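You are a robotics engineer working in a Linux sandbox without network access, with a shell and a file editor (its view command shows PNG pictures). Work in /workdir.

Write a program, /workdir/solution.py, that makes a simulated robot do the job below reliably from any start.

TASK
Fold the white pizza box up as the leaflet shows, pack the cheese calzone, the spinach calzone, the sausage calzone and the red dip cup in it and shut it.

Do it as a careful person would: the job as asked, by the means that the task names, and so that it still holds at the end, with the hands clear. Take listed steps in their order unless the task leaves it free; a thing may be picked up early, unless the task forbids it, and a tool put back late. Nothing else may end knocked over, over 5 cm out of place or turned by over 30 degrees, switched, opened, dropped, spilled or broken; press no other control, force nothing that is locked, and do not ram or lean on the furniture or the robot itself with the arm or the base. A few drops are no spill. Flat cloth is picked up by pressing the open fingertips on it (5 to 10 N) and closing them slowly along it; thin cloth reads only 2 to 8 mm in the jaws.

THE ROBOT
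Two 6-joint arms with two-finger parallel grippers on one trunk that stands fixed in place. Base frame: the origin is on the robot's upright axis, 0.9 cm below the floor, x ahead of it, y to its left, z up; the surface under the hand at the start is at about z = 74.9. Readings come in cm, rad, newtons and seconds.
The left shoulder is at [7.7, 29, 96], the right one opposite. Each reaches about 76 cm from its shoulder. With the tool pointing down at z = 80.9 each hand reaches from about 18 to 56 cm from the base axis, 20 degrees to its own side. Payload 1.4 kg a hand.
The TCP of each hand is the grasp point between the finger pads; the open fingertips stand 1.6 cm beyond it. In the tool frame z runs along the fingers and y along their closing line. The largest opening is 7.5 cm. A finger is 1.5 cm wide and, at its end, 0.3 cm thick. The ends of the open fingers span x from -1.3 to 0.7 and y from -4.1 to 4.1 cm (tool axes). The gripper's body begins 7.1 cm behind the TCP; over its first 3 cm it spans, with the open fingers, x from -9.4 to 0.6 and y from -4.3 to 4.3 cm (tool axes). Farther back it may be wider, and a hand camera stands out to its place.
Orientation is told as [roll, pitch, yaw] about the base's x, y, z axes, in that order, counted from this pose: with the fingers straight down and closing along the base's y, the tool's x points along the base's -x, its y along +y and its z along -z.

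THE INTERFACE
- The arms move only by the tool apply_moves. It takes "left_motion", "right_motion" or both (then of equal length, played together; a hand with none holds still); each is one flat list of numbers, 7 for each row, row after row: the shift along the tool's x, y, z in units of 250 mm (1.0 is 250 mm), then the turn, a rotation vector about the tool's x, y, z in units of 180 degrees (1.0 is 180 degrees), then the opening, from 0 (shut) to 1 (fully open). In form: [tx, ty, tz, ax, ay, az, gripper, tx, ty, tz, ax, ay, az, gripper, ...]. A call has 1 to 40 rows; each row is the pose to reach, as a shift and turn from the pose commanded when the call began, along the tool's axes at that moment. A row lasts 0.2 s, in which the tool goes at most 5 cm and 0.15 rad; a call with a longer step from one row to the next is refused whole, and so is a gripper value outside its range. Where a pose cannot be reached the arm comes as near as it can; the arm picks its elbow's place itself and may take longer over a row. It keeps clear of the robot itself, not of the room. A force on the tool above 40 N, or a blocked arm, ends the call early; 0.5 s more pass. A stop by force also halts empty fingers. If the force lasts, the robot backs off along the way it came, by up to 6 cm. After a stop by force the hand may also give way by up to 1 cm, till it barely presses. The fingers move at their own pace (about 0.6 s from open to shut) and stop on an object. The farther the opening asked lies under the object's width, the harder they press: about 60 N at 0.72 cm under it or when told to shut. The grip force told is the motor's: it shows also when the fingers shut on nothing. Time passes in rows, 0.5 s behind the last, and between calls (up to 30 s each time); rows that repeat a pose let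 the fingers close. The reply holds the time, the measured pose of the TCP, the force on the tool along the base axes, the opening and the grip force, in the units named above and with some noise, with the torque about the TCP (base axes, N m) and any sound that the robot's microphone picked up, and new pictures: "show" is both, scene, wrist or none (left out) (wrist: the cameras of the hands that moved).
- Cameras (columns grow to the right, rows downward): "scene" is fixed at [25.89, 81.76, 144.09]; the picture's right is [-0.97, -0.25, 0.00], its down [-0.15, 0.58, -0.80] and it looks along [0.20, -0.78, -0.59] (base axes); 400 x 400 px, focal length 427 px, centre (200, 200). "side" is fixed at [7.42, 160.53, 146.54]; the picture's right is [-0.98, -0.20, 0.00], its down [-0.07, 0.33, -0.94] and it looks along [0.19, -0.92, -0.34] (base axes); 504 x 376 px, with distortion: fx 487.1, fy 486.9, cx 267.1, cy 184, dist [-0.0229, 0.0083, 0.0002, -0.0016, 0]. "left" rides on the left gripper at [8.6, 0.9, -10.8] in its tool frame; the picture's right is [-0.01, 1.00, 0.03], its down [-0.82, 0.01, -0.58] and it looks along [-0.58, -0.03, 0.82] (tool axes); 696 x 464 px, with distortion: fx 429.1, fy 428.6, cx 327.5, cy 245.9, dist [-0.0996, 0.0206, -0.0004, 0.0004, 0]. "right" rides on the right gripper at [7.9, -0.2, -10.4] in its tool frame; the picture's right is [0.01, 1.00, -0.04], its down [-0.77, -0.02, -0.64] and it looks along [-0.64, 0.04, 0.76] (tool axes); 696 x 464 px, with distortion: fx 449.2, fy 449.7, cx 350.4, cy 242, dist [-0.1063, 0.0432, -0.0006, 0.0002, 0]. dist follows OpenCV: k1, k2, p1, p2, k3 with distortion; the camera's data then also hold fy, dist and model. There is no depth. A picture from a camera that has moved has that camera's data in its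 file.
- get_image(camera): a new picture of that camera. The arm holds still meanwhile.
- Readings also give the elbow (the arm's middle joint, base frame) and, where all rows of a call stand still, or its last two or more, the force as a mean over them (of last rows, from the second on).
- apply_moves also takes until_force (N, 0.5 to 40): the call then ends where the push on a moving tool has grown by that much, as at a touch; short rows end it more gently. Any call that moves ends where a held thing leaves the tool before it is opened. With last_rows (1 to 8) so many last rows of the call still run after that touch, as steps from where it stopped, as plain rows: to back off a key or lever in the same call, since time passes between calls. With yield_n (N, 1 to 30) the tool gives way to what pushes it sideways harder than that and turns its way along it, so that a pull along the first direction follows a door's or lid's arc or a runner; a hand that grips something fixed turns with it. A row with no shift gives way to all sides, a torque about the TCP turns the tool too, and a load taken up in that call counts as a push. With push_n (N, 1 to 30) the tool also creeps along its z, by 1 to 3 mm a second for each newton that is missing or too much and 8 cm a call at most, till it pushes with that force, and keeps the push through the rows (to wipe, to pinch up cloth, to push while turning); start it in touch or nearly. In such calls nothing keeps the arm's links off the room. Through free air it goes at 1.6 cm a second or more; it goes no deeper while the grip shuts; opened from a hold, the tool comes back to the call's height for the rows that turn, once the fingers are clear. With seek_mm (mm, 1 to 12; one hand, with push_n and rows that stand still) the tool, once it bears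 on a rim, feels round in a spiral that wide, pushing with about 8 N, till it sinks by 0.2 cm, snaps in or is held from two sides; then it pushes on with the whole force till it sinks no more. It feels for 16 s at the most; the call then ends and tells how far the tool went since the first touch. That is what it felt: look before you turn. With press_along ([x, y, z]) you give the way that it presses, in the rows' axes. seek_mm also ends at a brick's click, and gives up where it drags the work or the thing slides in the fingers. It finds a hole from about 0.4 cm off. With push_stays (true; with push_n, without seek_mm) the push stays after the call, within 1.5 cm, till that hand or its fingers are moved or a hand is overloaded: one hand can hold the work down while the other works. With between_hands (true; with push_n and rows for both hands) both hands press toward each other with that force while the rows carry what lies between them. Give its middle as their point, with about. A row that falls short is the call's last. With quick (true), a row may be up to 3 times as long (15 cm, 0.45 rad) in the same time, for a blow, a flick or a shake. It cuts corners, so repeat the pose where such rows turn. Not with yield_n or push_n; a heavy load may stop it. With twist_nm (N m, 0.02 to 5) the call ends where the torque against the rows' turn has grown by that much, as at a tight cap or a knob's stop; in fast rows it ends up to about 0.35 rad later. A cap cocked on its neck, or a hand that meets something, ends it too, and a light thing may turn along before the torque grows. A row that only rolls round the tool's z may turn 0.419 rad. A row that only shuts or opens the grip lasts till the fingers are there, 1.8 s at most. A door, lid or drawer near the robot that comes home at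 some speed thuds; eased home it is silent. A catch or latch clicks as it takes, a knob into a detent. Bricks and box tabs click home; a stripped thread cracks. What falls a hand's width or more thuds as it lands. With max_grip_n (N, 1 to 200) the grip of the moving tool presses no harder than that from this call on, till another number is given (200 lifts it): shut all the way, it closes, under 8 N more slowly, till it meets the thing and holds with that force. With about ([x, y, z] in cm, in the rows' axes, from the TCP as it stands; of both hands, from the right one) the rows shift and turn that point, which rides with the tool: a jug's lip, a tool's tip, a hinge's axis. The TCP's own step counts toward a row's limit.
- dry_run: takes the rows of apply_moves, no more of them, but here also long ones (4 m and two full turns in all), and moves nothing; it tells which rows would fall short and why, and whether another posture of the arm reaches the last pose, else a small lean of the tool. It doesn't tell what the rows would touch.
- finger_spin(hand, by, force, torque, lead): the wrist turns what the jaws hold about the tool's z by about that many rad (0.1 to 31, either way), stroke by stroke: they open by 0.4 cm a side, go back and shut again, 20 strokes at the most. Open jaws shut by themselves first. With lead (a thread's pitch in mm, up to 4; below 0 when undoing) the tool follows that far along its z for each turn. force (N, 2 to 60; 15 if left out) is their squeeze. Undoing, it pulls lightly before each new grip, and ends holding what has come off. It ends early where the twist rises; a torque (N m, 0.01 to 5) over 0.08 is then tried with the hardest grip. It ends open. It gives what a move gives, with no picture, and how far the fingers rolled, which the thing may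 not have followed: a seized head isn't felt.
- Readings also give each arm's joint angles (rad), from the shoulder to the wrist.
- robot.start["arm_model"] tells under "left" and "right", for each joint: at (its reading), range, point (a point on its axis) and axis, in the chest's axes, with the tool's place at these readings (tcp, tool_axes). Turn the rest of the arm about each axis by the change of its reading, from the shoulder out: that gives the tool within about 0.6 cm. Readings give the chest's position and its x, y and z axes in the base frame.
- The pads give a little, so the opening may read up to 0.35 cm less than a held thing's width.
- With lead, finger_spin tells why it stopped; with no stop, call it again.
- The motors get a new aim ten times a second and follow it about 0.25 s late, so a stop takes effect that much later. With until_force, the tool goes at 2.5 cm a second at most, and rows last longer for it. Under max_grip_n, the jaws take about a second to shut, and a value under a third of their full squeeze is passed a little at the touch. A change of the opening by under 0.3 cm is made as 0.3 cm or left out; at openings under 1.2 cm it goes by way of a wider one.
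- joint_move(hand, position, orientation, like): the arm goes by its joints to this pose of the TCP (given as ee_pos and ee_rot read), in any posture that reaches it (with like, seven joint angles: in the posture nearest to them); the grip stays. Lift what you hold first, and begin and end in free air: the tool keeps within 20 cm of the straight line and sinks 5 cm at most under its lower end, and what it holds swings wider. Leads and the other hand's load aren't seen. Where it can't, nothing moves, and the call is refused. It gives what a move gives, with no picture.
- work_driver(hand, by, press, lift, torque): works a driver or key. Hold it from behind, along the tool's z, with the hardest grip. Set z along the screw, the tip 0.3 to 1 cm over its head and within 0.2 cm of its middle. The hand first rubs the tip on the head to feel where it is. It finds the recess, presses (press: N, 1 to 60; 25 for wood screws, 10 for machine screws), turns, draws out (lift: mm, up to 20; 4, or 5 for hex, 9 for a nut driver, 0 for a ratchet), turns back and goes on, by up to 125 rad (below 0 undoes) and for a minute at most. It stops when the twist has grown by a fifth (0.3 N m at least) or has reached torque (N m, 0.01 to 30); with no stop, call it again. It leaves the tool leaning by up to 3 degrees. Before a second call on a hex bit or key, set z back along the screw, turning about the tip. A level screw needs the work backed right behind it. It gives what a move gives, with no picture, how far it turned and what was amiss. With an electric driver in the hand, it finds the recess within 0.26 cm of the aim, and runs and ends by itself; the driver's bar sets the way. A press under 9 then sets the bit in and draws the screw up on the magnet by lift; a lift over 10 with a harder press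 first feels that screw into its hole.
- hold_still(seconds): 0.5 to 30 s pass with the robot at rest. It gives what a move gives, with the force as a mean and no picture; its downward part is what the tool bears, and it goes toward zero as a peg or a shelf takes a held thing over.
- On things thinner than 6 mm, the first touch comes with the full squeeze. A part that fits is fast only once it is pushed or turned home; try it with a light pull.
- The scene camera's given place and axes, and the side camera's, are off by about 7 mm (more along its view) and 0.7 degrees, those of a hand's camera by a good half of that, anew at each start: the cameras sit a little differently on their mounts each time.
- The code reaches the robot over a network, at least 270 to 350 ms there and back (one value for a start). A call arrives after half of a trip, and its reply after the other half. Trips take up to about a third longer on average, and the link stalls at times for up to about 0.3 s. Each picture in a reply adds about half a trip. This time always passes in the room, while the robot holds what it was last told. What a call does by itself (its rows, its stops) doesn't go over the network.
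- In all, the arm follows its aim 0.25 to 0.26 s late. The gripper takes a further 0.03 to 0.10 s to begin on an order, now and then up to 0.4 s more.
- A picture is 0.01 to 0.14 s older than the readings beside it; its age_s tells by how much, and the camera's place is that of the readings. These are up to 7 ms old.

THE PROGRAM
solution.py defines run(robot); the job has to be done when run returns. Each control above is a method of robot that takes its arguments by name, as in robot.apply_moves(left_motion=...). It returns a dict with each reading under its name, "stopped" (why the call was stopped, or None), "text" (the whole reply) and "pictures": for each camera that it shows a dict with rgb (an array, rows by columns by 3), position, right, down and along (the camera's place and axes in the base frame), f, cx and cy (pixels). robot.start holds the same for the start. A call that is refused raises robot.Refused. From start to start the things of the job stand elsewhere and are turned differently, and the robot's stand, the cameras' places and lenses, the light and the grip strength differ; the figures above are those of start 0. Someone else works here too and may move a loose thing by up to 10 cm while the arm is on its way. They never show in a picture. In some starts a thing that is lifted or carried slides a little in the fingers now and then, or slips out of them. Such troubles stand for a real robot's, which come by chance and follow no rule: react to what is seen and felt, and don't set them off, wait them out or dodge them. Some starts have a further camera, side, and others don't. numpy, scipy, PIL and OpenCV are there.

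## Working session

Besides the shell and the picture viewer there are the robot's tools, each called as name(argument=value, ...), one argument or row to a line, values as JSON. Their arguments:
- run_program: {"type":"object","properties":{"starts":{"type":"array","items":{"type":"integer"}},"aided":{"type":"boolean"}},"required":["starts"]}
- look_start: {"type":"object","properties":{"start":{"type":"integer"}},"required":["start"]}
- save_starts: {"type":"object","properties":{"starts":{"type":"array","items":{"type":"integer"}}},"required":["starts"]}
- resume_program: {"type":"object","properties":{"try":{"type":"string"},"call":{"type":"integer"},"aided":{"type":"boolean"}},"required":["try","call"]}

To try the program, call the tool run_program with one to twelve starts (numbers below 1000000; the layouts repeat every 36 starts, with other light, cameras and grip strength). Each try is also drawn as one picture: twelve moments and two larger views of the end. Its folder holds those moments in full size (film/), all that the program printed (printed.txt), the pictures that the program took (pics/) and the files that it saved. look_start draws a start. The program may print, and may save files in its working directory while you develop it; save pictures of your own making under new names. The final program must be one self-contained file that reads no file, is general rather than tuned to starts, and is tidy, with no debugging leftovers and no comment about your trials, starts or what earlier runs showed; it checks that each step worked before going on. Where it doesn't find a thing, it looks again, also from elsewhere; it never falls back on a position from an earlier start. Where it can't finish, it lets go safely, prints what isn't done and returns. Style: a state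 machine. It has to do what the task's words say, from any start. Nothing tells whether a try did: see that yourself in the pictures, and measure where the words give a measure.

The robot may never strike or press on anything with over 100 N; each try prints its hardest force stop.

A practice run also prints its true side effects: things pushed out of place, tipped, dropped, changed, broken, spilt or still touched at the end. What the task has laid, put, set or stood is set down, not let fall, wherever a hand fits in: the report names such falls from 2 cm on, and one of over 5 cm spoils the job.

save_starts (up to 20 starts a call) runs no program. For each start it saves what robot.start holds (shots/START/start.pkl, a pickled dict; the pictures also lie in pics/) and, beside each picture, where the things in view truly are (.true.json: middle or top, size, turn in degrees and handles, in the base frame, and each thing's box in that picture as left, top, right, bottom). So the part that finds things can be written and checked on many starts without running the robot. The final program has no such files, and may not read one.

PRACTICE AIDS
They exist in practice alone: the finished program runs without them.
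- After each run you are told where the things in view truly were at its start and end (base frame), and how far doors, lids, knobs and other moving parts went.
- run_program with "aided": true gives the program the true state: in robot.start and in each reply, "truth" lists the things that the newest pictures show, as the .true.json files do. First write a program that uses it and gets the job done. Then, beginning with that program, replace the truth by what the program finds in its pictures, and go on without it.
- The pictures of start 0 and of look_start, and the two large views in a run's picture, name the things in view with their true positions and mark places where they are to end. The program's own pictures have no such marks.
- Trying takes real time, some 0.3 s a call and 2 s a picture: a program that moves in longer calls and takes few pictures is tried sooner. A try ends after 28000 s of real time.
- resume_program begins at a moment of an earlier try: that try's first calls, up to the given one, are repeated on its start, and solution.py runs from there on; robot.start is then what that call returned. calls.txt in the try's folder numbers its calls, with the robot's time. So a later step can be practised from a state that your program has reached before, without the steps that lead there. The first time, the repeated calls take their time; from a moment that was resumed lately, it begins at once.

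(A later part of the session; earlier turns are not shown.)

```bash
cd /workdir && cat dev/solid.py dev/see.py
```

```text
from scipy.spatial.distance import cdist


def _finger():
    """Spheres (x, y outward from the pad, z, radius) that fill one finger."""
    S = []
    for z, back, thick in ((1.3, -0.4, 0.3), (0.8, -0.8, 0.34), (0.1, -1.3, 0.45), (-0.8, -2.2, 0.65), (-1.9, -3.3, 0.9),
                           (-3.2, -4.9, 1.3), (-4.6, -7.5, 1.7), (-6.0, -9.4, 2.2)):
        r = thick / 2
        S += [(x, r, z, r) for x in np.linspace(0.7 - r, back + r, int((0.7 - back) / (1.4 * thick)) + 2)]
    return np.array(S)


FINGER = _finger()
PALM = np.array([(-4.4, 0, z, 3.0) for z in (-11.0, -13.5, -16.0, -18.5)]
                + [(x, y, -8.1, 1.2) for x in (-8.3, -5.7, -3.1, -0.5) for y in (-3.3, -1.1, 1.1, 3.3)]
                + [(x, 0, -12.3, 0.7) for x in (0.0, 2.0, 4.0, 6.0)] + [(8.8, 0, -11.6, 2.0), (-8.3, 0, -10, 1.5)])


def hand_spheres(width):
    """Spheres of the whole hand in the tool frame, the fingers first."""
    one = FINGER + (0, width / 2, 0, 0)
    return np.vstack([one, one * (1, -1, 1, 1), PALM])


def arm_spheres(chain, q, width):
    """Spheres (.., n, 4) of the hand, the upper arm, the forearm and the wrist, in the base frame."""
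    P, A, T = chain.joints(q)
    shoulder, elbow, pitch, wrist = (P[..., k:k + 1, :] for k in range(1, 5))
    across, up = A[..., 1:2, :], -A[..., 4:5, :]
    hand = hand_spheres(width)
    knee = elbow + 0.057 * (pitch - elbow) - 0.231 * np.cross(across, pitch - elbow)
    t = np.linspace(0, 1, 7)[:, None]
    centres = np.concatenate([hand[:, :3] @ np.swapaxes(T[..., :3, :3], -1, -2) + T[..., None, :3, 3],
                              shoulder + t[1:] * (elbow - shoulder), knee + t * (pitch - knee),
                              wrist + 6.5 * up, pitch + 3.0 * up + 0.3 * (wrist - pitch)], -2)
    radii = np.r_[hand[:, 3], [4.0] * 7, [3.4] * 5, 3.8, 3.6, 3.0]
    return np.concatenate([centres, radii[:, None] + 0 * centres[..., :1]], -1)


BULK = np.r_[np.tile(FINGER[:, 2] < -2.5, 2), np.ones(len(PALM) + 15, bool)]


def gap_between(A, B):
    """Least distance of the spheres A (.., n, 4) from the spheres B (m, 4)."""
    d = (cdist(A[..., :3].reshape(-1, 3), B[:, :3]) - B[:, 3]).min(1)
    return (d.reshape(A.shape[:-1]) - A[..., 3]).min(-1)


class Blocks:
    """Obstacles as turned blocks, each given as (pose, low corner, high corner)."""

    def __init__(self, blocks):
        self.R = np.array([T[:3, :3] for T, _, _ in blocks])
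        self.middle = np.array([apply(T, np.add(a, b) / 2) for T, a, b in blocks])
        self.half = np.array([np.subtract(b, a) / 2 for _, a, b in blocks])

    def gap(self, S):
        """Least distance of the spheres (.., n, 4) from the blocks."""
        P, least = S[..., :3].reshape(-1, 3), np.inf
        for R, middle, half in zip(self.R, self.middle, self.half):
            d = np.abs((P - middle) @ R) - half
            out = np.maximum(d, 0)
            deep = np.minimum(np.maximum(np.maximum(d[:, 0], d[:, 1]), d[:, 2]), 0)
            least = np.minimum(least, np.sqrt(np.einsum("ij,ij->i", out, out)) + deep)
        return (least.reshape(S.shape[:-1]) - S[..., 3]).min(-1)


TRUNK = [(np.eye(4), (-8, -45, 79), (18, 45, 88.3)), (np.eye(4), (-8, -7, 0), (8, 7, 81)),
         (np.eye(4), (-3, -3, 80), (3, 3, 200))]
from scipy.optimize import least_squares

NAMES = list(PANELS)


def _pieces():
    """Short pieces of the blank's edges: panel number, sample points and outward normal."""
    out = []
    for k, outline in [(k, PANELS[n][3]) for k, n in enumerate(NAMES)] + [(0, slot[::-1]) for slot in SLOTS]:
        for a, b in zip(outline, np.roll(outline, -1, 0)):
            length = np.linalg.norm(b - a)
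            if length > 1.2:
                t = np.r_[b - a, 0] / length
                along = np.linspace(0.3, length - 0.3, 7 * int(length / 3.8 + 1)).reshape(-1, 7, 1)
                out += [(k, np.r_[a, 0] + t * s, cross(t, Z)) for s in along]
    return [np.array(v) for v in zip(*out)]


def _is_cut(k, point):
    """Whether this point of a panel's outline lies on a cut edge rather than on a crease."""
    creases = [n for n, p in PANELS.items() if p[0] and NAMES[k] in (n, p[0])]
    return all(abs(apply(inv(crease(n)), point)[0]) > 0.01 for n in creases)


OWNER, EDGE, OUTWARD = _pieces()
CUT = np.array([_is_cut(k, piece[3]) for k, piece in zip(OWNER, EDGE)])


def panel_poses(angles):
    return np.array(list(unfold(angles).values()))


def first_hit(U, eye, rays):
    """Number of the panel that each ray meets first (or -1), and after how many of its lengths."""
    best, which = np.full(len(rays), np.inf), np.full(len(rays), -1)
    for k, T in enumerate(U):
        e, d = apply(inv(T), eye), rays @ T[:3, :3]
        t = (np.sign(e[2]) * CARD / 2 - e[2]) / (d[:, 2] + 1e-12)
        near = np.nonzero((t > 0) & (t < best))[0]
        near = near[within(PANELS[NAMES[k]][3], e + t[near, None] * d[near])]
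        best[near], which[near] = t[near], k
    return which, best


class Outline:
    """The edges of the box that a camera should see from the pose C (box frame)."""

    def __init__(self, shot, C, angles):
        U, eye = panel_poses(angles), C[:3, 3]
        facing = np.sign(np.einsum("ki,ki->k", eye - U[:, :3, 3], U[:, :3, 2]))
        faces = U[:, :3, 2] * facing[:, None]
        local = EDGE + (facing[OWNER] * CARD / 2)[:, None, None] * Z
        R = U[OWNER, :3, :3]
        P = np.einsum("kij,knj->kni", R, local) + U[OWNER, None, :3, 3]
        uv = shot.project(P, C)
        run = uv[:, -1] - uv[:, 0]
        length = np.linalg.norm(run, axis=1) + 1e-9
        normal = run[:, ::-1] * (1, -1) / length[:, None]
        outward, sight = np.einsum("kij,kj->ki", R, OUTWARD), P[:, 3] - eye
        normal *= np.sign(((shot.project(P[:, 3] + 0.1 * outward, C) - uv[:, 3]) * normal).sum(1))[:, None]
        distance = np.linalg.norm(sight, axis=1)
        # A cut edge that faces the camera shows its flutes as a dark band, this many pixels off the face's edge.
        band = ((shot.project(P[:, 3] - faces[OWNER] * CARD / 2, C) - uv[:, 3]) * normal).sum(1)
        band *= CUT & ((outward * sight).sum(1) < 0) & (np.abs(band) > 0.7) & (P[:, 3, 2] > 1)
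        probes = np.clip(uv[:, ::3] + np.multiply.outer((-2.5, 2.5), normal)[:, :, None], -50, shot.size + 50)
        (own, behind), depth = (v.reshape(2, -1, 3) for v in first_hit(U, eye, shot.rays(probes, C)))
        faced = (own == OWNER[:, None]).all(1)
        alike = ((behind >= 0) & (np.einsum("kni,ki->kn", faces[behind], faces[OWNER]) > 0.97)).any(1)
        bare = (depth > (P[:, ::3] - eye) @ C[:3, 2] - 0.5).all((0, 2))
        keep = (((faced & ~alike) | (bare & (band != 0))) & (length > 5)
                & (shot.inside(uv, 4) & (sample(shot.hidden, uv) < 0.5)).all(1))
        self.owner, self.local, self.points, self.cut = OWNER[keep], local[keep, 3], P[keep], CUT[keep]
        self.uv, self.normal, self.band, self.faced = uv[keep], normal[keep], band[keep], faced[keep]
        self.bright = ((behind < 0).all(1) & (faces[OWNER, 2] > 0.85))[keep]
        self.noise = np.hypot(0.5, np.where(self.bright, 0.05, 0.14) * shot.K[0, 0] / distance[keep])

    def responses(self, shot, reach):
        """The step in brightness and the depth of a dark band across each piece, from -reach to reach pixels."""
        s = np.arange(-reach - 8, reach + 9)
        S = (self.uv[:, :, None] + self.normal[:, None, None] * s[:, None]).reshape(-1, len(s), 2)
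        v = sample(shot.light, S).reshape(-1, 7, len(s))
        shown = (shot.inside(S) & (sample(shot.hidden, S) < 0.5)).reshape(v.shape)[..., 8:-8]

        def at(offset):
            return np.take_along_axis(v, np.arange(8, len(s) - 8) + np.reshape(offset, (-1, 1, 1)), 2)

        d = np.sort((at(-2) + at(-1) - at(1) - at(2)) * shown / 2, 1)
        falling, rising = d[:, 1:4].mean(1), -d[:, 3:6].mean(1)
        wide = np.minimum(np.abs(self.band) + 2, 8).astype(int)
        dark = np.sort((np.minimum(at(-wide), at(wide)) - at(0)) * shown, 1)[:, :5].mean(1)
        return np.where(self.bright[:, None], falling, np.maximum(falling, rising)), dark

    def candidates(self, shot, reach):
        """For each piece, the offsets of the edges found near it and their odds against chance."""
        found = []
        for step, dark, bright, band, faced in zip(*self.responses(shot, reach), self.bright, self.band, self.faced):
            kinds = [(step, 0, *((0.14, 400) if bright else (0.08, 25 if band else 80)))] * int(faced)
            kinds += [(dark, band, np.clip(0.12 * abs(band), 0.08, 0.25), 600)] * int(band != 0)
            offsets, odds = [], []
            for d, off, full, best in kinds:
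                k = 1 + np.nonzero((d[1:-1] > np.maximum(d[:-2], 0.02)) & (d[1:-1] >= d[2:]))[0]
                offsets.append(k - reach - off + 0.5 * (d[k - 1] - d[k + 1]) / (d[k - 1] - 2 * d[k] + d[k + 1]))
                odds.append(best * np.minimum(d[k] / full, 1) ** 2)
            found.append((np.concatenate(offsets), np.concatenate(odds)))
        return found


def match(J, noise, candidates, mean, P, beam=40):
    """Picks at most one candidate for each piece so that all agree. Gives estimate, covariance, evidence, picks."""
    x, P, score, picks = mean[None], P[None], np.zeros(1), np.zeros((1, len(J)), bool)
    for k in sorted(range(len(J)), key=lambda k: (-candidates[k][1].max(initial=0), k * 0.618 % 1)):
        offset, odds = candidates[k]
        gain = P @ J[k]
        var = gain @ J[k] + noise[k] ** 2
        miss = offset - (x @ J[k])[:, None]
        gains = np.log(odds) - (miss ** 2 / var[:, None] + np.log(2 * np.pi * var)[:, None]) / 2
        table = score[:, None] + np.c_[gains, np.where((gains.max(1, initial=0) > 0) & (var < 2 * noise[k] ** 2), -99, 0)]
        h, c = np.unravel_index(np.argsort(-table, None)[:beam], table.shape)
        used = c < len(offset)
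        K = gain[h] * (used / var[h])[:, None]
        x = x[h] + K * np.c_[miss, np.zeros(len(x))][h, c, None]
        P, score, picks = P[h] - K[:, :, None] * gain[h, None], table[h, c], picks[h]
        picks[:, k] = used
    return x[0], P[0], score[0], picks[0]


def nudged(T, twist):
    return frame(rot(twist[3:6]) @ T[:3, :3], T[:3, 3] + twist[:3])


def fit_box(shot, B, carrier, angles, doubt, S):
    """Fits the box to a picture: a small move of the camera's carrier (covariance S) and changes of the angles."""
    mount, free = inv(carrier) @ shot.T, [n for n in NAMES if doubt[n] > 0]
    prior = np.diag(np.r_[np.zeros(6), [doubt[n] ** 2 for n in free]])
    prior[:6, :6] = S
    small = np.r_[[1e-2] * 3, [1e-4] * 3, [1e-2] * len(free)]

    def state(x):
        return inv(B) @ nudged(carrier, x) @ mount, {**angles, **{n: angles[n] + d for n, d in zip(free, x[6:])}}

    x, P = np.zeros(len(prior)), prior
    for _ in range(3):
        seen = Outline(shot, *state(x))
        if len(seen.uv) < 2:
            return None

        def offsets(x):
            C, a = state(x)
            T = panel_poses(a)[seen.owner]
            return (shot.project(np.einsum("kij,kj->ki", T[:, :3, :3], seen.local) + T[:, :3, 3], C) * seen.normal).sum(1)

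        J = (np.array([offsets(x + d) for d in np.diag(small)]) - offsets(x)).T / small
        reach = int(np.clip(3 * np.sqrt(np.einsum("ki,ij,kj->k", J, P + 0.1 * prior, J).max()) + 5, 8, 130))
        candidates = seen.candidates(shot, reach)
        step, P, evidence, picks = match(J, seen.noise, candidates, -x, prior)
        x = x + step
        if np.abs(J @ step).max() < 2:
            break
    due = np.where(seen.bright | (np.abs(seen.band) > 1), 2.0, 0.7)
    each = [(np.log(odds / (2.5 * noise)) - ((offsets - at) / noise) ** 2 / 2).max(initial=-least)
            for (offsets, odds), at, noise, least in zip(candidates, J @ step, seen.noise, due)]
    support = dict(zip(NAMES, np.bincount(seen.owner, each * seen.cut, len(NAMES))))
    return dict(move=x[:6], cov=P[:6, :6], angles=state(x)[1], doubt=dict(zip(free, np.sqrt(np.diag(P)[6:]))),
                evidence=evidence - due @ ~picks, share=(due @ picks + 4) / (due.sum() + 4), support=support, seen=seen, picks=picks)


class Errors:
    """How a true pose differs from the one read: linear in weights that the filter learns."""

    WAVES = np.random.default_rng(1).normal(size=(12, 12)) * np.r_[[1 / 22] * 3, [0.6] * 9]

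    def __init__(self, chain=None):
        self.chain = chain
        self.weights = np.zeros(21 + 12 * len(self.WAVES) if chain else 6)

    def basis(self, T):
        if not self.chain:
            return np.diag([0.8] * 3 + [0.011] * 3)
        J, R, none = self.chain.jacobian(self.chain.ik(T)[0]), T[:3, :3], np.zeros((3, 3))
        phase = self.WAVES @ np.r_[T[:3, 3], R.ravel()]
        waves = np.r_[np.cos(phase), np.sin(phase)] / np.sqrt(len(phase))
        return np.hstack([np.r_[0 * J[:3], J[3:]] * 0.04, J * 0.008, np.r_[R, none] * 0.3, np.r_[np.eye(3), none] * 0.4,
                          np.r_[none, R] * 0.01, np.kron(waves, np.diag([0.25] * 3 + [0.007] * 3))])

    def true(self, T):
        return nudged(T, self.basis(T) @ self.weights)

    def read(self, T):
        return nudged(T, -self.basis(nudged(T, -self.basis(T) @ self.weights)) @ self.weights)


class Belief:
    """The box's place and crease angles, and the errors of the arms and the scene camera (a Kalman filter)."""

    SLACK = np.diag([0.07] * 3 + [0.003] * 3) ** 2

    def __init__(self, errors):
        self.errors = errors
        ends = np.cumsum([4] + [len(e.weights) for e in errors.values()])
        self.part = {n: slice(a, b) for n, a, b in zip(errors, ends, ends[1:])}
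        self.P = np.eye(ends[-1])
        self.B = shift(0, 0, 74.3)
        self.angles, self.doubt = dict.fromkeys(NAMES, 0.0), dict.fromkeys(NAMES, 0.0)

    def loosen(self, cm, degrees):
        self.P[[0, 1, 3], [0, 1, 3]] += np.square([cm, cm, degrees * DEG])

    def link(self, camera, read):
        """How the state moves the camera's carrier against the box."""
        H = np.zeros((6, len(self.P)))
        H[:3, :3], H[:, 3] = -np.eye(3), -np.r_[cross(Z, read[:3, 3] - self.B[:3, 3]), Z]
        H[:, self.part[camera]] = self.errors[camera].basis(read)
        return H, H @ self.P @ H.T + self.SLACK * (0.01 if camera == "scene" else 1)

    def fit(self, shot, angles=None):
        S = self.link(shot.camera, shot.read)[1]
        return fit_box(shot, self.B, self.place(shot), angles or self.angles, self.doubt, S)

    def place(self, shot):
        """Gives the picture its true pose, as far as that is known, and returns that of its carrier."""
        carrier = self.errors[shot.camera].true(shot.read)
        shot.T = carrier @ shot.mount
        return carrier

    def learn(self, shot, fit):
        H, S = self.link(shot.camera, shot.read)
        K = np.linalg.solve(S, H @ self.P).T
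        self.correct(K @ fit["move"], K @ (S - fit["cov"]) @ K.T)
        self.angles.update(fit["angles"])
        self.doubt.update({n: max(d, 1.5) for n, d in fit["doubt"].items()})
        self.place(shot)

    def correct(self, change, gain):
        self.P -= (gain + gain.T) / 2
        self.B = frame(rz(change[3]) @ self.B[:3, :3], self.B[:3, 3] + change[:3])
        for name, e in self.errors.items():
            e.weights = e.weights + change[self.part[name]]


def search_box(shot, B, angles, span, turn):
    """The box's most likely poses within span (cm) and turn (degrees) of B, by its edges in a distant picture."""
    gx, gy = (cv2.Sobel(shot.light, cv2.CV_32F, *d) / 8 * (shot.hidden < 0.5) for d in ((1, 0), (0, 1)))
    size, way = np.minimum(np.hypot(gx, gy) / 0.05, 1), np.arctan2(-gy, -gx)
    maps = [size * (np.cos(way - k * np.pi / 8) > 0.94) for k in range(16)]
    maps = np.array([cv2.GaussianBlur(cv2.dilate(m, np.ones((5, 5))), (0, 0), 1.5) for m in maps])
    maps = np.concatenate([maps - maps.mean(0), 0.6 * (np.maximum(maps, np.roll(maps, 8, 0)) - 2 * maps.mean(0))])
    maps[:, [0, -1]] = maps[:, :, [0, -1]] = 0
    grid = np.arange(-span, span + 0.1, 1.25)
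    moves = np.array([(x, y, 0) for x in grid for y in grid])
    bare = copy.copy(shot)
    bare.hidden, bare.inside = 0 * shot.hidden, lambda uv, margin: True
    found = []
    for a in np.arange(-turn, turn + 0.1, 3):
        T = B @ frame(rz(a * DEG))
        seen = Outline(bare, inv(T) @ shot.T, angles)
        uv = shot.project(apply(T, seen.points[:, ::3]) + moves[:, None, None])
        run = (uv[:, :, 2] - uv[:, :, 0]) @ (1, 1j)
        normal = run * (seen.normal @ (1, 1j)) / ((seen.uv[:, -1] - seen.uv[:, 0]) @ (1, 1j))
        u, v = np.moveaxis(np.clip(np.rint(uv[:, :, 1]), 0, shot.size - 1).astype(int), -1, 0)
        score = maps[np.rint(np.angle(normal) * 8 / np.pi).astype(int) % 16 + 16 * ~seen.bright, v, u] @ seen.faced
        found.append((score.max(), shift(*moves[score.argmax()]) @ T))
    peaks = [f for k, f in enumerate(found) if f[0] == max(g[0] for g in found[max(k - 2, 0):k + 3])]
    return [T for _, T in sorted(peaks, key=lambda f: -f[0])[:4]]


def find_tip(shot, grey, place):
    """Pixel of a dark fingertip that is expected at this place of the tool frame, or None."""
    near, ahead = shot.pixels(apply(inv(shot.mount), [place, place + (0.4, 0, 0.6)]))
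    d = unit(ahead - near)
    n = np.array([-d[1], d[0]])
    a, b = np.meshgrid(np.arange(-60, 40, 0.5), np.arange(-45, 45, 0.5), indexing="ij")
    g = sample(grey, near + a[..., None] * d + b[..., None] * n)
    dark, bright = np.percentile(g[:10], 12), np.percentile(g[-60:], 30)
    if bright < dark + 50:
        return None
    mask = cv2.morphologyEx((g < (dark + bright) / 2).astype(np.uint8), cv2.MORPH_OPEN, np.ones((5, 5), np.uint8))
    labels = cv2.connectedComponents(mask)[1]
    if not labels[0].any():
        return None
    mask = labels == np.bincount(labels[0][labels[0] > 0]).argmax()
    top = np.nonzero(mask.any(1))[0].max()
    if not 8 < top < 190 or mask[top - 8].sum() > 34:
        return None
    return near + (a[top, 0] + 0.25) * d + b[top - 4][mask[top - 4]].mean() * n


def tool_offset(shots):
    """Where the open fingers stand against where the camera's data put them, from several pictures, or None."""
    shot, grey = shots[0], np.max([s.grey for s in shots], 0)
    tips = np.array([(0.7, 3.85, 1.35), (0.7, -3.85, 1.35)])
    found = [find_tip(shot, grey, p) for p in tips]
    if found[0] is None or found[1] is None:
        return None
    fit = least_squares(lambda x: (shot.pixels(apply(inv(shot.mount), tips + x)) - found).ravel(), np.zeros(3))
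    return shift(*fit.x) if np.abs(fit.fun).max() < 3.5 else None
```

```bash
cd /workdir && cat dev/arm.py dev/cell.py dev/dev.py dev/log.py
```

```text
class Fault(Exception):
    """A step did not go as planned."""


class Arm:
    """Moves one arm. Poses are true ones; the motors' friction and the reading's error are allowed for."""

    DEAD = np.array([0.0055, 0.0055, 0.0035, 0.018, 0.017, 0.013])
    SAG = np.array([0, 0.004, 0.0025, 0.001, 0, 0])
    STIFF = np.array([80.0, 80, 80, 15, 10, 10])

    def __init__(self, cell, name):
        self.cell, self.name = cell, name
        self.chain = Chain(name, cell.robot.start["arm_model"][name])
        self.err = Errors(self.chain)
        self.offset = np.eye(4)
        self.trim = np.zeros((2, 6))
        self.update(cell.robot.start)
        self.grip = self.width / 7.5
        self.restart()

    def restart(self):
        self.cmd, self.goal = self.read.copy(), self.q.copy()
        self.way, self.load = np.zeros(6), np.zeros(6)

    def resume(self):
        """A stop cancels the commands of both arms; one that was pressing takes its push up again."""
        before, self.cmd = self.cmd, self.read.copy()
        if self.load.any():
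            self.send([between(self.cmd, before, 0.5), before])

    def accept(self):
        """Takes the place where the arm has got to as its goal."""
        self.goal = self.q.copy()

    def update(self, reply):
        if self.name + "_ee_pos" in reply:
            self.read = pose_of(reply[self.name + "_ee_pos"], reply[self.name + "_ee_rot"])
            self.q = self.chain.ik(self.read)[0]
            self.width = reply[self.name + "_grip_width"]
            self.squeeze = reply[self.name + "_gripper_force"]
            self.force = np.array(reply[self.name + "_contact_force"])

    @property
    def other(self):
        return self.cell.arms["left" if self.name == "right" else "right"]

    def pose(self):
        return self.err.true(self.read) @ self.offset

    def reading(self, T):
        """What is read when the tool truly stands at T."""
        return self.err.read(T @ inv(self.offset))

    def spheres(self):
        return arm_spheres(self.chain, self.chain.ik(self.pose())[0], self.width)

    def aims(self, Q, push=(0, 0, 0), spot=TIP):
        """Poses to command for these joint angles, so that the tool's spot pushes with that force."""
        out, before = [], self.load
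        for k, q in enumerate(Q):
            way = np.clip(self.way + (q - self.goal) / 0.003, -1, 1)
            full = np.r_[push, cross(self.chain.fk(q)[:3, :3] @ spot, push)]
            load = before + (full - before) * min(1, (k + 1) / min(len(Q), 3))
            # Under a hard push the motors take up their friction slowly, or the force read jumps.
            n = int(np.abs(way - self.way)[:3].max() / 0.6) + 1 if np.linalg.norm(push) > 10 else 1
            for t in np.arange(1, n + 1) / n:
                p, w, f = (a + t * (b - a) for a, b in ((self.goal, q), (self.way, way), (self.load, load)))
                J = self.chain.jacobian(p)
                friction = w * (self.DEAD + 0.00055 * np.abs(J[2])) + ((1 - w) * self.trim[0] + (1 + w) * self.trim[1]) / 2
                out.append(self.chain.fk(p + friction - self.SAG + J.T @ f / 100 / self.STIFF))
            self.goal, self.way, self.load = q, way, load
        return out

    def join(self, aims):
        """Fills in aims where a step would be too long for one row."""
        out = []
        for A, B in zip([self.cmd] + aims, aims):
            d, a = apart(A, B)
            n = int(max(d / 4.8, a / 0.145)) + 1
            out += [between(A, B, (i + 1) / n) for i in range(n)]
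        return out

    def send(self, aims, width=None, hold=1, loose=False, **options):
        """Plays the aims. The opening goes to width (cm), or through a list of widths."""
        aims = self.join(aims + [aims[-1] if aims else self.cmd] * hold)
        grips = np.atleast_1d(self.grip if width is None else np.divide(width, 7.5))
        grips = np.interp(np.arange(len(aims)), np.linspace(0, max(len(aims) - hold - 1, 1), len(grips)), grips)
        show = options.pop("show", "none")
        for k in range(0, len(aims), 40):
            rows = []
            for T, self.grip in zip(aims[k:k + 40], grips[k:]):
                D = inv(self.cmd) @ T
                rows += [*(D[:3, 3] / 25), *(rotvec(D[:3, :3]) / np.pi), self.grip]
            reply = self.cell.call("apply_moves", **{self.name + "_motion": [float(v) for v in rows]},
                                   show=show if k + 40 >= len(aims) else "none", **options)
            self.cmd = T
            if reply["stopped"]:
                self.other.resume()
            if "held thing left" in (reply["stopped"] or "") and loose:
                self.cmd = self.read.copy()
                done = int(reply["stopped"].split("row ")[1].split()[0])
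                rest = aims[min(k + done, len(aims) - 1):]
                return self.send(rest, grips[min(k + done, len(aims) - 1):] * 7.5, 0, loose, show=show, **options)
            if reply["stopped"] or "out of reach" in reply["text"]:
                self.restart()
                raise Fault(f"{self.name} arm: " + (reply["stopped"] or reply["text"].split("out of reach")[1][:150]))
        return reply

    def line(self, poses, step=1.5, turn=0.1, push=(0, 0, 0), spot=TIP, **options):
        """Straight lines through the poses."""
        path, A = [], self.chain.fk(self.goal)
        for T in np.reshape(poses, (-1, 4, 4)):
            B = self.reading(T)
            d, a = apart(A, B)
            n = int(max(d / step, a / turn) - 1e-6) + 1
            path += [between(A, B, (i + 1) / n) for i in range(n)]
            A = B
        Q, room = self.chain.ik(np.array(path))
        if room.min() < 0.0:
            raise Fault(f"{self.name} arm: the way is out of its range {Q[room.argmin()].round(2)}")
        return self.send(self.aims(Q, push, spot), **options)

    def jaws(self, width, rows=3, **options):
        return self.send([], width, rows, **options)

    def adapt(self, rate):
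        """Learns each joint's friction, in the way that it last went, from how far it stayed short."""
        short = np.clip(self.goal - self.q, -0.02, 0.02) * (np.abs(self.way) > 0.9)
        self.trim[(self.way > 0).astype(int), range(6)] += rate * short

    def settle(self, within=0.15, tries=3):
        """In free air, takes out what the arm has stayed short of its goal."""
        for _ in range(tries):
            d, a = apart(self.read, self.chain.fk(self.goal))
            if d < within and a < 0.015:
                break
            self.adapt(0.9)
            short = self.goal - self.q
            self.way = np.where(np.abs(short) > 0.003, np.sign(short), self.way)
            self.send(self.aims([self.goal]))

    def go(self, T, width=None, **options):
        """Goes to a pose through free air."""
        end, room = self.chain.ik(self.reading(T))
        if room < 0:
            raise Fault(f"{self.name} arm: the pose is out of its range {end.round(2)}")
        gap = self.cell.gauge(self, max(self.width, width or 0))
        self.trim *= 0.5
        Q = [q for a, b in self.route(self.goal, end, gap) for q in self.steps(a, b, 3.4, 0.115)]
        return self.send(self.aims(Q), width, **options)

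    def steps(self, a, b, step, turn):
        T = self.chain.fk(np.linspace(a, b, 5))
        d, w = np.max([apart(A, B) for A, B in zip(T, T[1:])], 0) * 4
        return np.linspace(a, b, int(max(d / step, w / turn)) + 2)[1:]

    def route(self, start, end, gap):
        """Legs in joint space that keep clear of everything; the ends may lie closer than the rest."""
        ends = [(self.chain.fk(q), min(gap(q) - 0.3, 2.5)) for q in (start, end)]

        def clear(a, b):
            Q = self.steps(a, b, 1.5, 0.08)
            P = self.chain.fk(Q)[:, :3, 3]
            need = np.min([g + 0.2 * np.linalg.norm(P - T[:3, 3], axis=1) for T, g in ends], 0)
            return (gap(Q) > np.minimum(need, 2.5)).all()

        def raised(q, T):
            ways = [T @ shift(0, 0, -back) for back in (0, 4)]
            Q, room = self.chain.ik(np.array([shift(0, 0, up) @ A for up in (5, 10) for A in ways]))
            return [p for p in Q[room > 0.05] if clear(q, p)]

        if clear(start, end):
            return [(start, end)]
        trees = [[[q]] + [[q, p] for p in raised(q, T)] for q, (T, _) in zip((start, end), ends)]
        for a in trees[0]:
            for b in trees[1]:
                if clear(a[-1], b[-1]):
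                    return list(zip(a + b[::-1], (a + b[::-1])[1:]))
        rng = np.random.default_rng(0)
        for k in range(1500):
            target = np.clip(start + (end - start) * rng.random() + rng.normal(0, 0.6, 6),
                             self.chain.low + 0.1, self.chain.high - 0.1)
            joined = []
            for tree in trees[::1 if k % 2 else -1]:
                near = min(tree, key=lambda p: np.linalg.norm(p[-1] - target))
                if not joined:
                    target = near[-1] + (target - near[-1]) * min(1, 0.7 / np.linalg.norm(target - near[-1]))
                if self.chain.ik(self.chain.fk(target))[1] < 0.05 or not clear(near[-1], target):
                    break
                tree.append(near + [target])
                joined.append(tree)
            if len(joined) == 2:
                nodes, legs = trees[0][-1] + trees[1][-1][-2::-1], []
                while len(nodes) > 1:
                    far = next(j for j in range(len(nodes) - 1, 0, -1) if j == 1 or clear(nodes[0], nodes[j]))
                    legs.append((nodes[0], nodes[far]))
                    nodes = nodes[far:]
                return legs
        raise Fault(f"{self.name} arm: no free way")
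import itertools


class Cell:
    """The robot and what it knows of the things before it."""

    def __init__(self, robot):
        self.robot = robot
        self.arms = {name: Arm(self, name) for name in SIDE}
        self.box = Belief({"scene": Errors(), **{name: arm.err for name, arm in self.arms.items()}})
        self.things = {}
        self.take(robot.start)

    @property
    def B(self):
        return self.box.B

    @property
    def ang(self):
        return self.box.angles

    @property
    def table(self):
        return self.B[2, 3] - CARD / 2

    def call(self, control, **arguments):
        return self.take(getattr(self.robot, control)(**arguments))

    def take(self, reply):
        for arm in self.arms.values():
            arm.update(reply)
        self.fresh = [self.shot(p, c) for c, p in (reply.get("pictures") or {}).items() if c in self.box.errors]
        return reply

    def shot(self, picture, camera):
        shot = Shot(picture, camera, self.arms[camera].read if camera in SIDE else None)
        self.box.place(shot)
        for name, arm in self.arms.items():
            shot.hide(arm.spheres(), 0.4 if name == camera else 1.0)
        shot.hide_block(*TRUNK[0])
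        return shot

    def snap(self, camera):
        self.call("get_image", camera=camera)
        return self.fresh[0]

    def study(self, shots=None):
        """Learns from the pictures that agree with the box as it is known; tells whether all did."""
        good = True
        for shot in self.fresh if shots is None else shots:
            fit = self.box.fit(shot)
            if fit and fit["evidence"] > 12 and fit["share"] > 0.6:
                self.box.learn(shot, fit)
            elif fit and fit["share"] <= 0.6:
                good = False
            self.noted(shot, fit)
        return good

    def noted(self, shot, fit):
        pass

    def find_box(self, around, span, turn, others=()):
        """Searches the scene picture for the box; the other pictures help to choose."""
        shot, trials = self.snap("scene"), []
        for T in search_box(shot, around, self.ang, span, turn):
            trial = copy.deepcopy(self.box)
            trial.B, evidence = T, 0
            trial.loosen(2, 3)
            for s in (shot, *others):
                fit = trial.fit(s)
                if fit:
                    trial.learn(s, fit)
                    evidence += fit["evidence"]
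            trials.append((evidence, T))
        evidence, T = max(trials, key=lambda t: t[0])
        if evidence < 50:
            raise Fault("the box is not in sight")
        self.box.B = T
        self.box.loosen(2, 3)
        self.study([shot, *others])

    def measure(self, name, low, high, shots=None):
        """Finds the angle of a crease between these bounds."""
        shots = [s for s in shots or self.fresh if s.camera in SIDE]
        self.box.doubt[name] = 5.0

        def evidence(a):
            return sum(fit["evidence"] for fit in (self.box.fit(s, {**self.ang, name: a}) for s in shots) if fit)

        self.ang[name] = max(np.linspace(low, high, int((high - low) / 7) + 2), key=evidence)
        self.study(shots)
        return self.ang[name]

    def fixed(self):
        return TRUNK + list(self.things.values())

    def gauge(self, arm, width):
        """A function that tells how far the arm, at given joint angles, stays from everything."""
        blocks = Blocks(self.fixed() + list(box_blocks(self.B, self.ang).values()))
        other = arm.other.spheres()[BULK]

        def gap(q):
            S = arm_spheres(arm.chain, q, width)
            own = np.linalg.norm(S[..., -17:-16, :3] - S[..., -15:-3, :3], axis=-1) - S[..., -15:-3, 3] - 2
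            return np.min([blocks.gap(S), (S[..., 2] - S[..., 3]).min(-1) - self.table,
                           gap_between(S[..., BULK, :], other) - 0.5, own.min(-1)], 0)

        return gap

    def park(self, arm, **options):
        s = SIDE[arm.name]
        arm.go(pose_of([27, 44 * s, 97], [0, -0.15, 0.5 * s]), 7.5, **options)
TRUE = {'right side': 'side+', 'left side': 'side-', 'front wall': 'front', 'wall top': 'rim', 'inner wall': 'inner', 'back wall': 'back', 'lid': 'lid', 'lid flap': 'flap',
        'right lid wing': 'wing+', 'left lid wing': 'wing-', 'right front ear': 'front ear+', 'left front ear': 'front ear-', 'right back ear': 'back ear+', 'left back ear': 'back ear-'}
MOCK = False; VERB = 0
def short(n): return n.replace('front ear', 'fe').replace('back ear', 'be')


class Dev(Cell):
    """Development only: keeps the truth beside the belief."""
    def take(s, o):
        if not hasattr(s, 'tru'): s.tru = {n: 0.0 for n in PANELS}; s.tthings = {}
        T = {t['name']: t for t in o.get('truth', [])}; s.seen = {}
        for k, v in TRUE.items():
            if 'white pizza box ' + k in T: s.seen[v] = s.tru[v] = T['white pizza box ' + k]['now']
        for n, t in T.items():
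            if 'pizza' not in n and 'size' in t: s.tthings[n] = (frame(rz(t['yaw'] * DEG), t['centre']), -np.array(t['size']) / 2, np.array(t['size']) / 2)
        s.b = T.get('white pizza box', getattr(s, 'b', None))
        for l in o.get('text', '').split('\n'):
            if 'sound' in l or 'hear' in l or 'click' in l: print('   ##', l)
        return super().take(o)
    def noted(s, shot, fit):
        if fit and (VERB or fit['share'] < .7): print('  look', s.robot.n, shot.camera, round(fit['evidence']), round(fit['share'], 2), fit['move'][:3].round(2))
    def say(s, tag, *arms, only=None):
        print(f'[{s.robot.n}]', tag, *[f'{short(k)}={v:.0f}' + (f'({s.ang[k]:.0f})' if abs(s.ang[k] - v) > 2.5 and not only else '') for k, v in sorted(s.seen.items()) if (abs(v) > 1.5 if only is None else k in only)],
              *[f'| {a.name[0]} {apply(inv(s.B) @ a.pose(), TIP).round(1)} F{(s.B[:3,:3].T@a.force).round(0)} w{a.width}' for a in arms], '|', *s.b['centre'][:2], s.b['yaw'], s.b['tilt'] or '')
    def dump(s):
        import pickle
        d = {k: v for k, v in s.__dict__.items() if k not in ('robot', 'arms', 'box', 'fresh')}
        pickle.dump(({n: {k: v for k, v in a.__dict__.items() if k not in ('cell', 'chain', 'err')} for n, a in s.arms.items()}, {n: e.weights for n, e in s.box.errors.items()},
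                     {k: v for k, v in s.box.__dict__.items() if k != 'errors'}, d), open(f'state{s.robot.n}.pkl', 'wb'))
        print('dump', s.robot.n)
    def load(s):
        import pickle, base64
        A, E, K, d = pickle.loads(base64.b64decode(BLOB)); s.__dict__.update(d); s.box.__dict__.update(K); s.robot.n = BLOB_N
        for n in A: s.arms[n].__dict__.update(A[n])
        for n in E: s.box.errors[n].weights = E[n]
import pickle as _pk, cv2 as _cv, time as _time


class Logged:
    """Development only: records every call and reply."""
    def __init__(s, robot):
        s._r = robot; s.start = robot.start; s.Refused = robot.Refused; s.log = []; s.n = 0; s.tag = ''
        s._add('start', {}, robot.start)
    def _add(s, name, kw, o):
        d = {k: v for k, v in o.items() if k not in ('pictures',)}
        d['pictures'] = {}
        for c, p in (o.get('pictures') or {}).items():
            p = dict(p); p['png'] = _cv.imencode('.png', p.pop('rgb')[:, :, ::-1])[1]; d['pictures'][c] = p
        s.log.append(dict(n=s.n, call=name, kw=kw, out=d, tag=s.tag))
    def note(s, **kw): s.log[-1].setdefault('note', {}).update(kw)
    def save(s): _pk.dump(s.log, open('log.pkl', 'wb'))
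    def __getattr__(s, name):
        f = getattr(s._r, name)
        def g(**kw):
            o = f(**kw); s.n += 1; s._add(name, kw, o); return o
        return g


def run(robot):
    import traceback
    r = Logged(robot)
    t = _time.process_time()
    try:
        main(r)
    except Exception:
        print(*[l for l in traceback.format_exc().split("\n") if l.strip(" ~^")][-9:],sep="\n")
    r.save()
    print('calls', r.n, 'cpu', round(_time.process_time() - t, 1))
```

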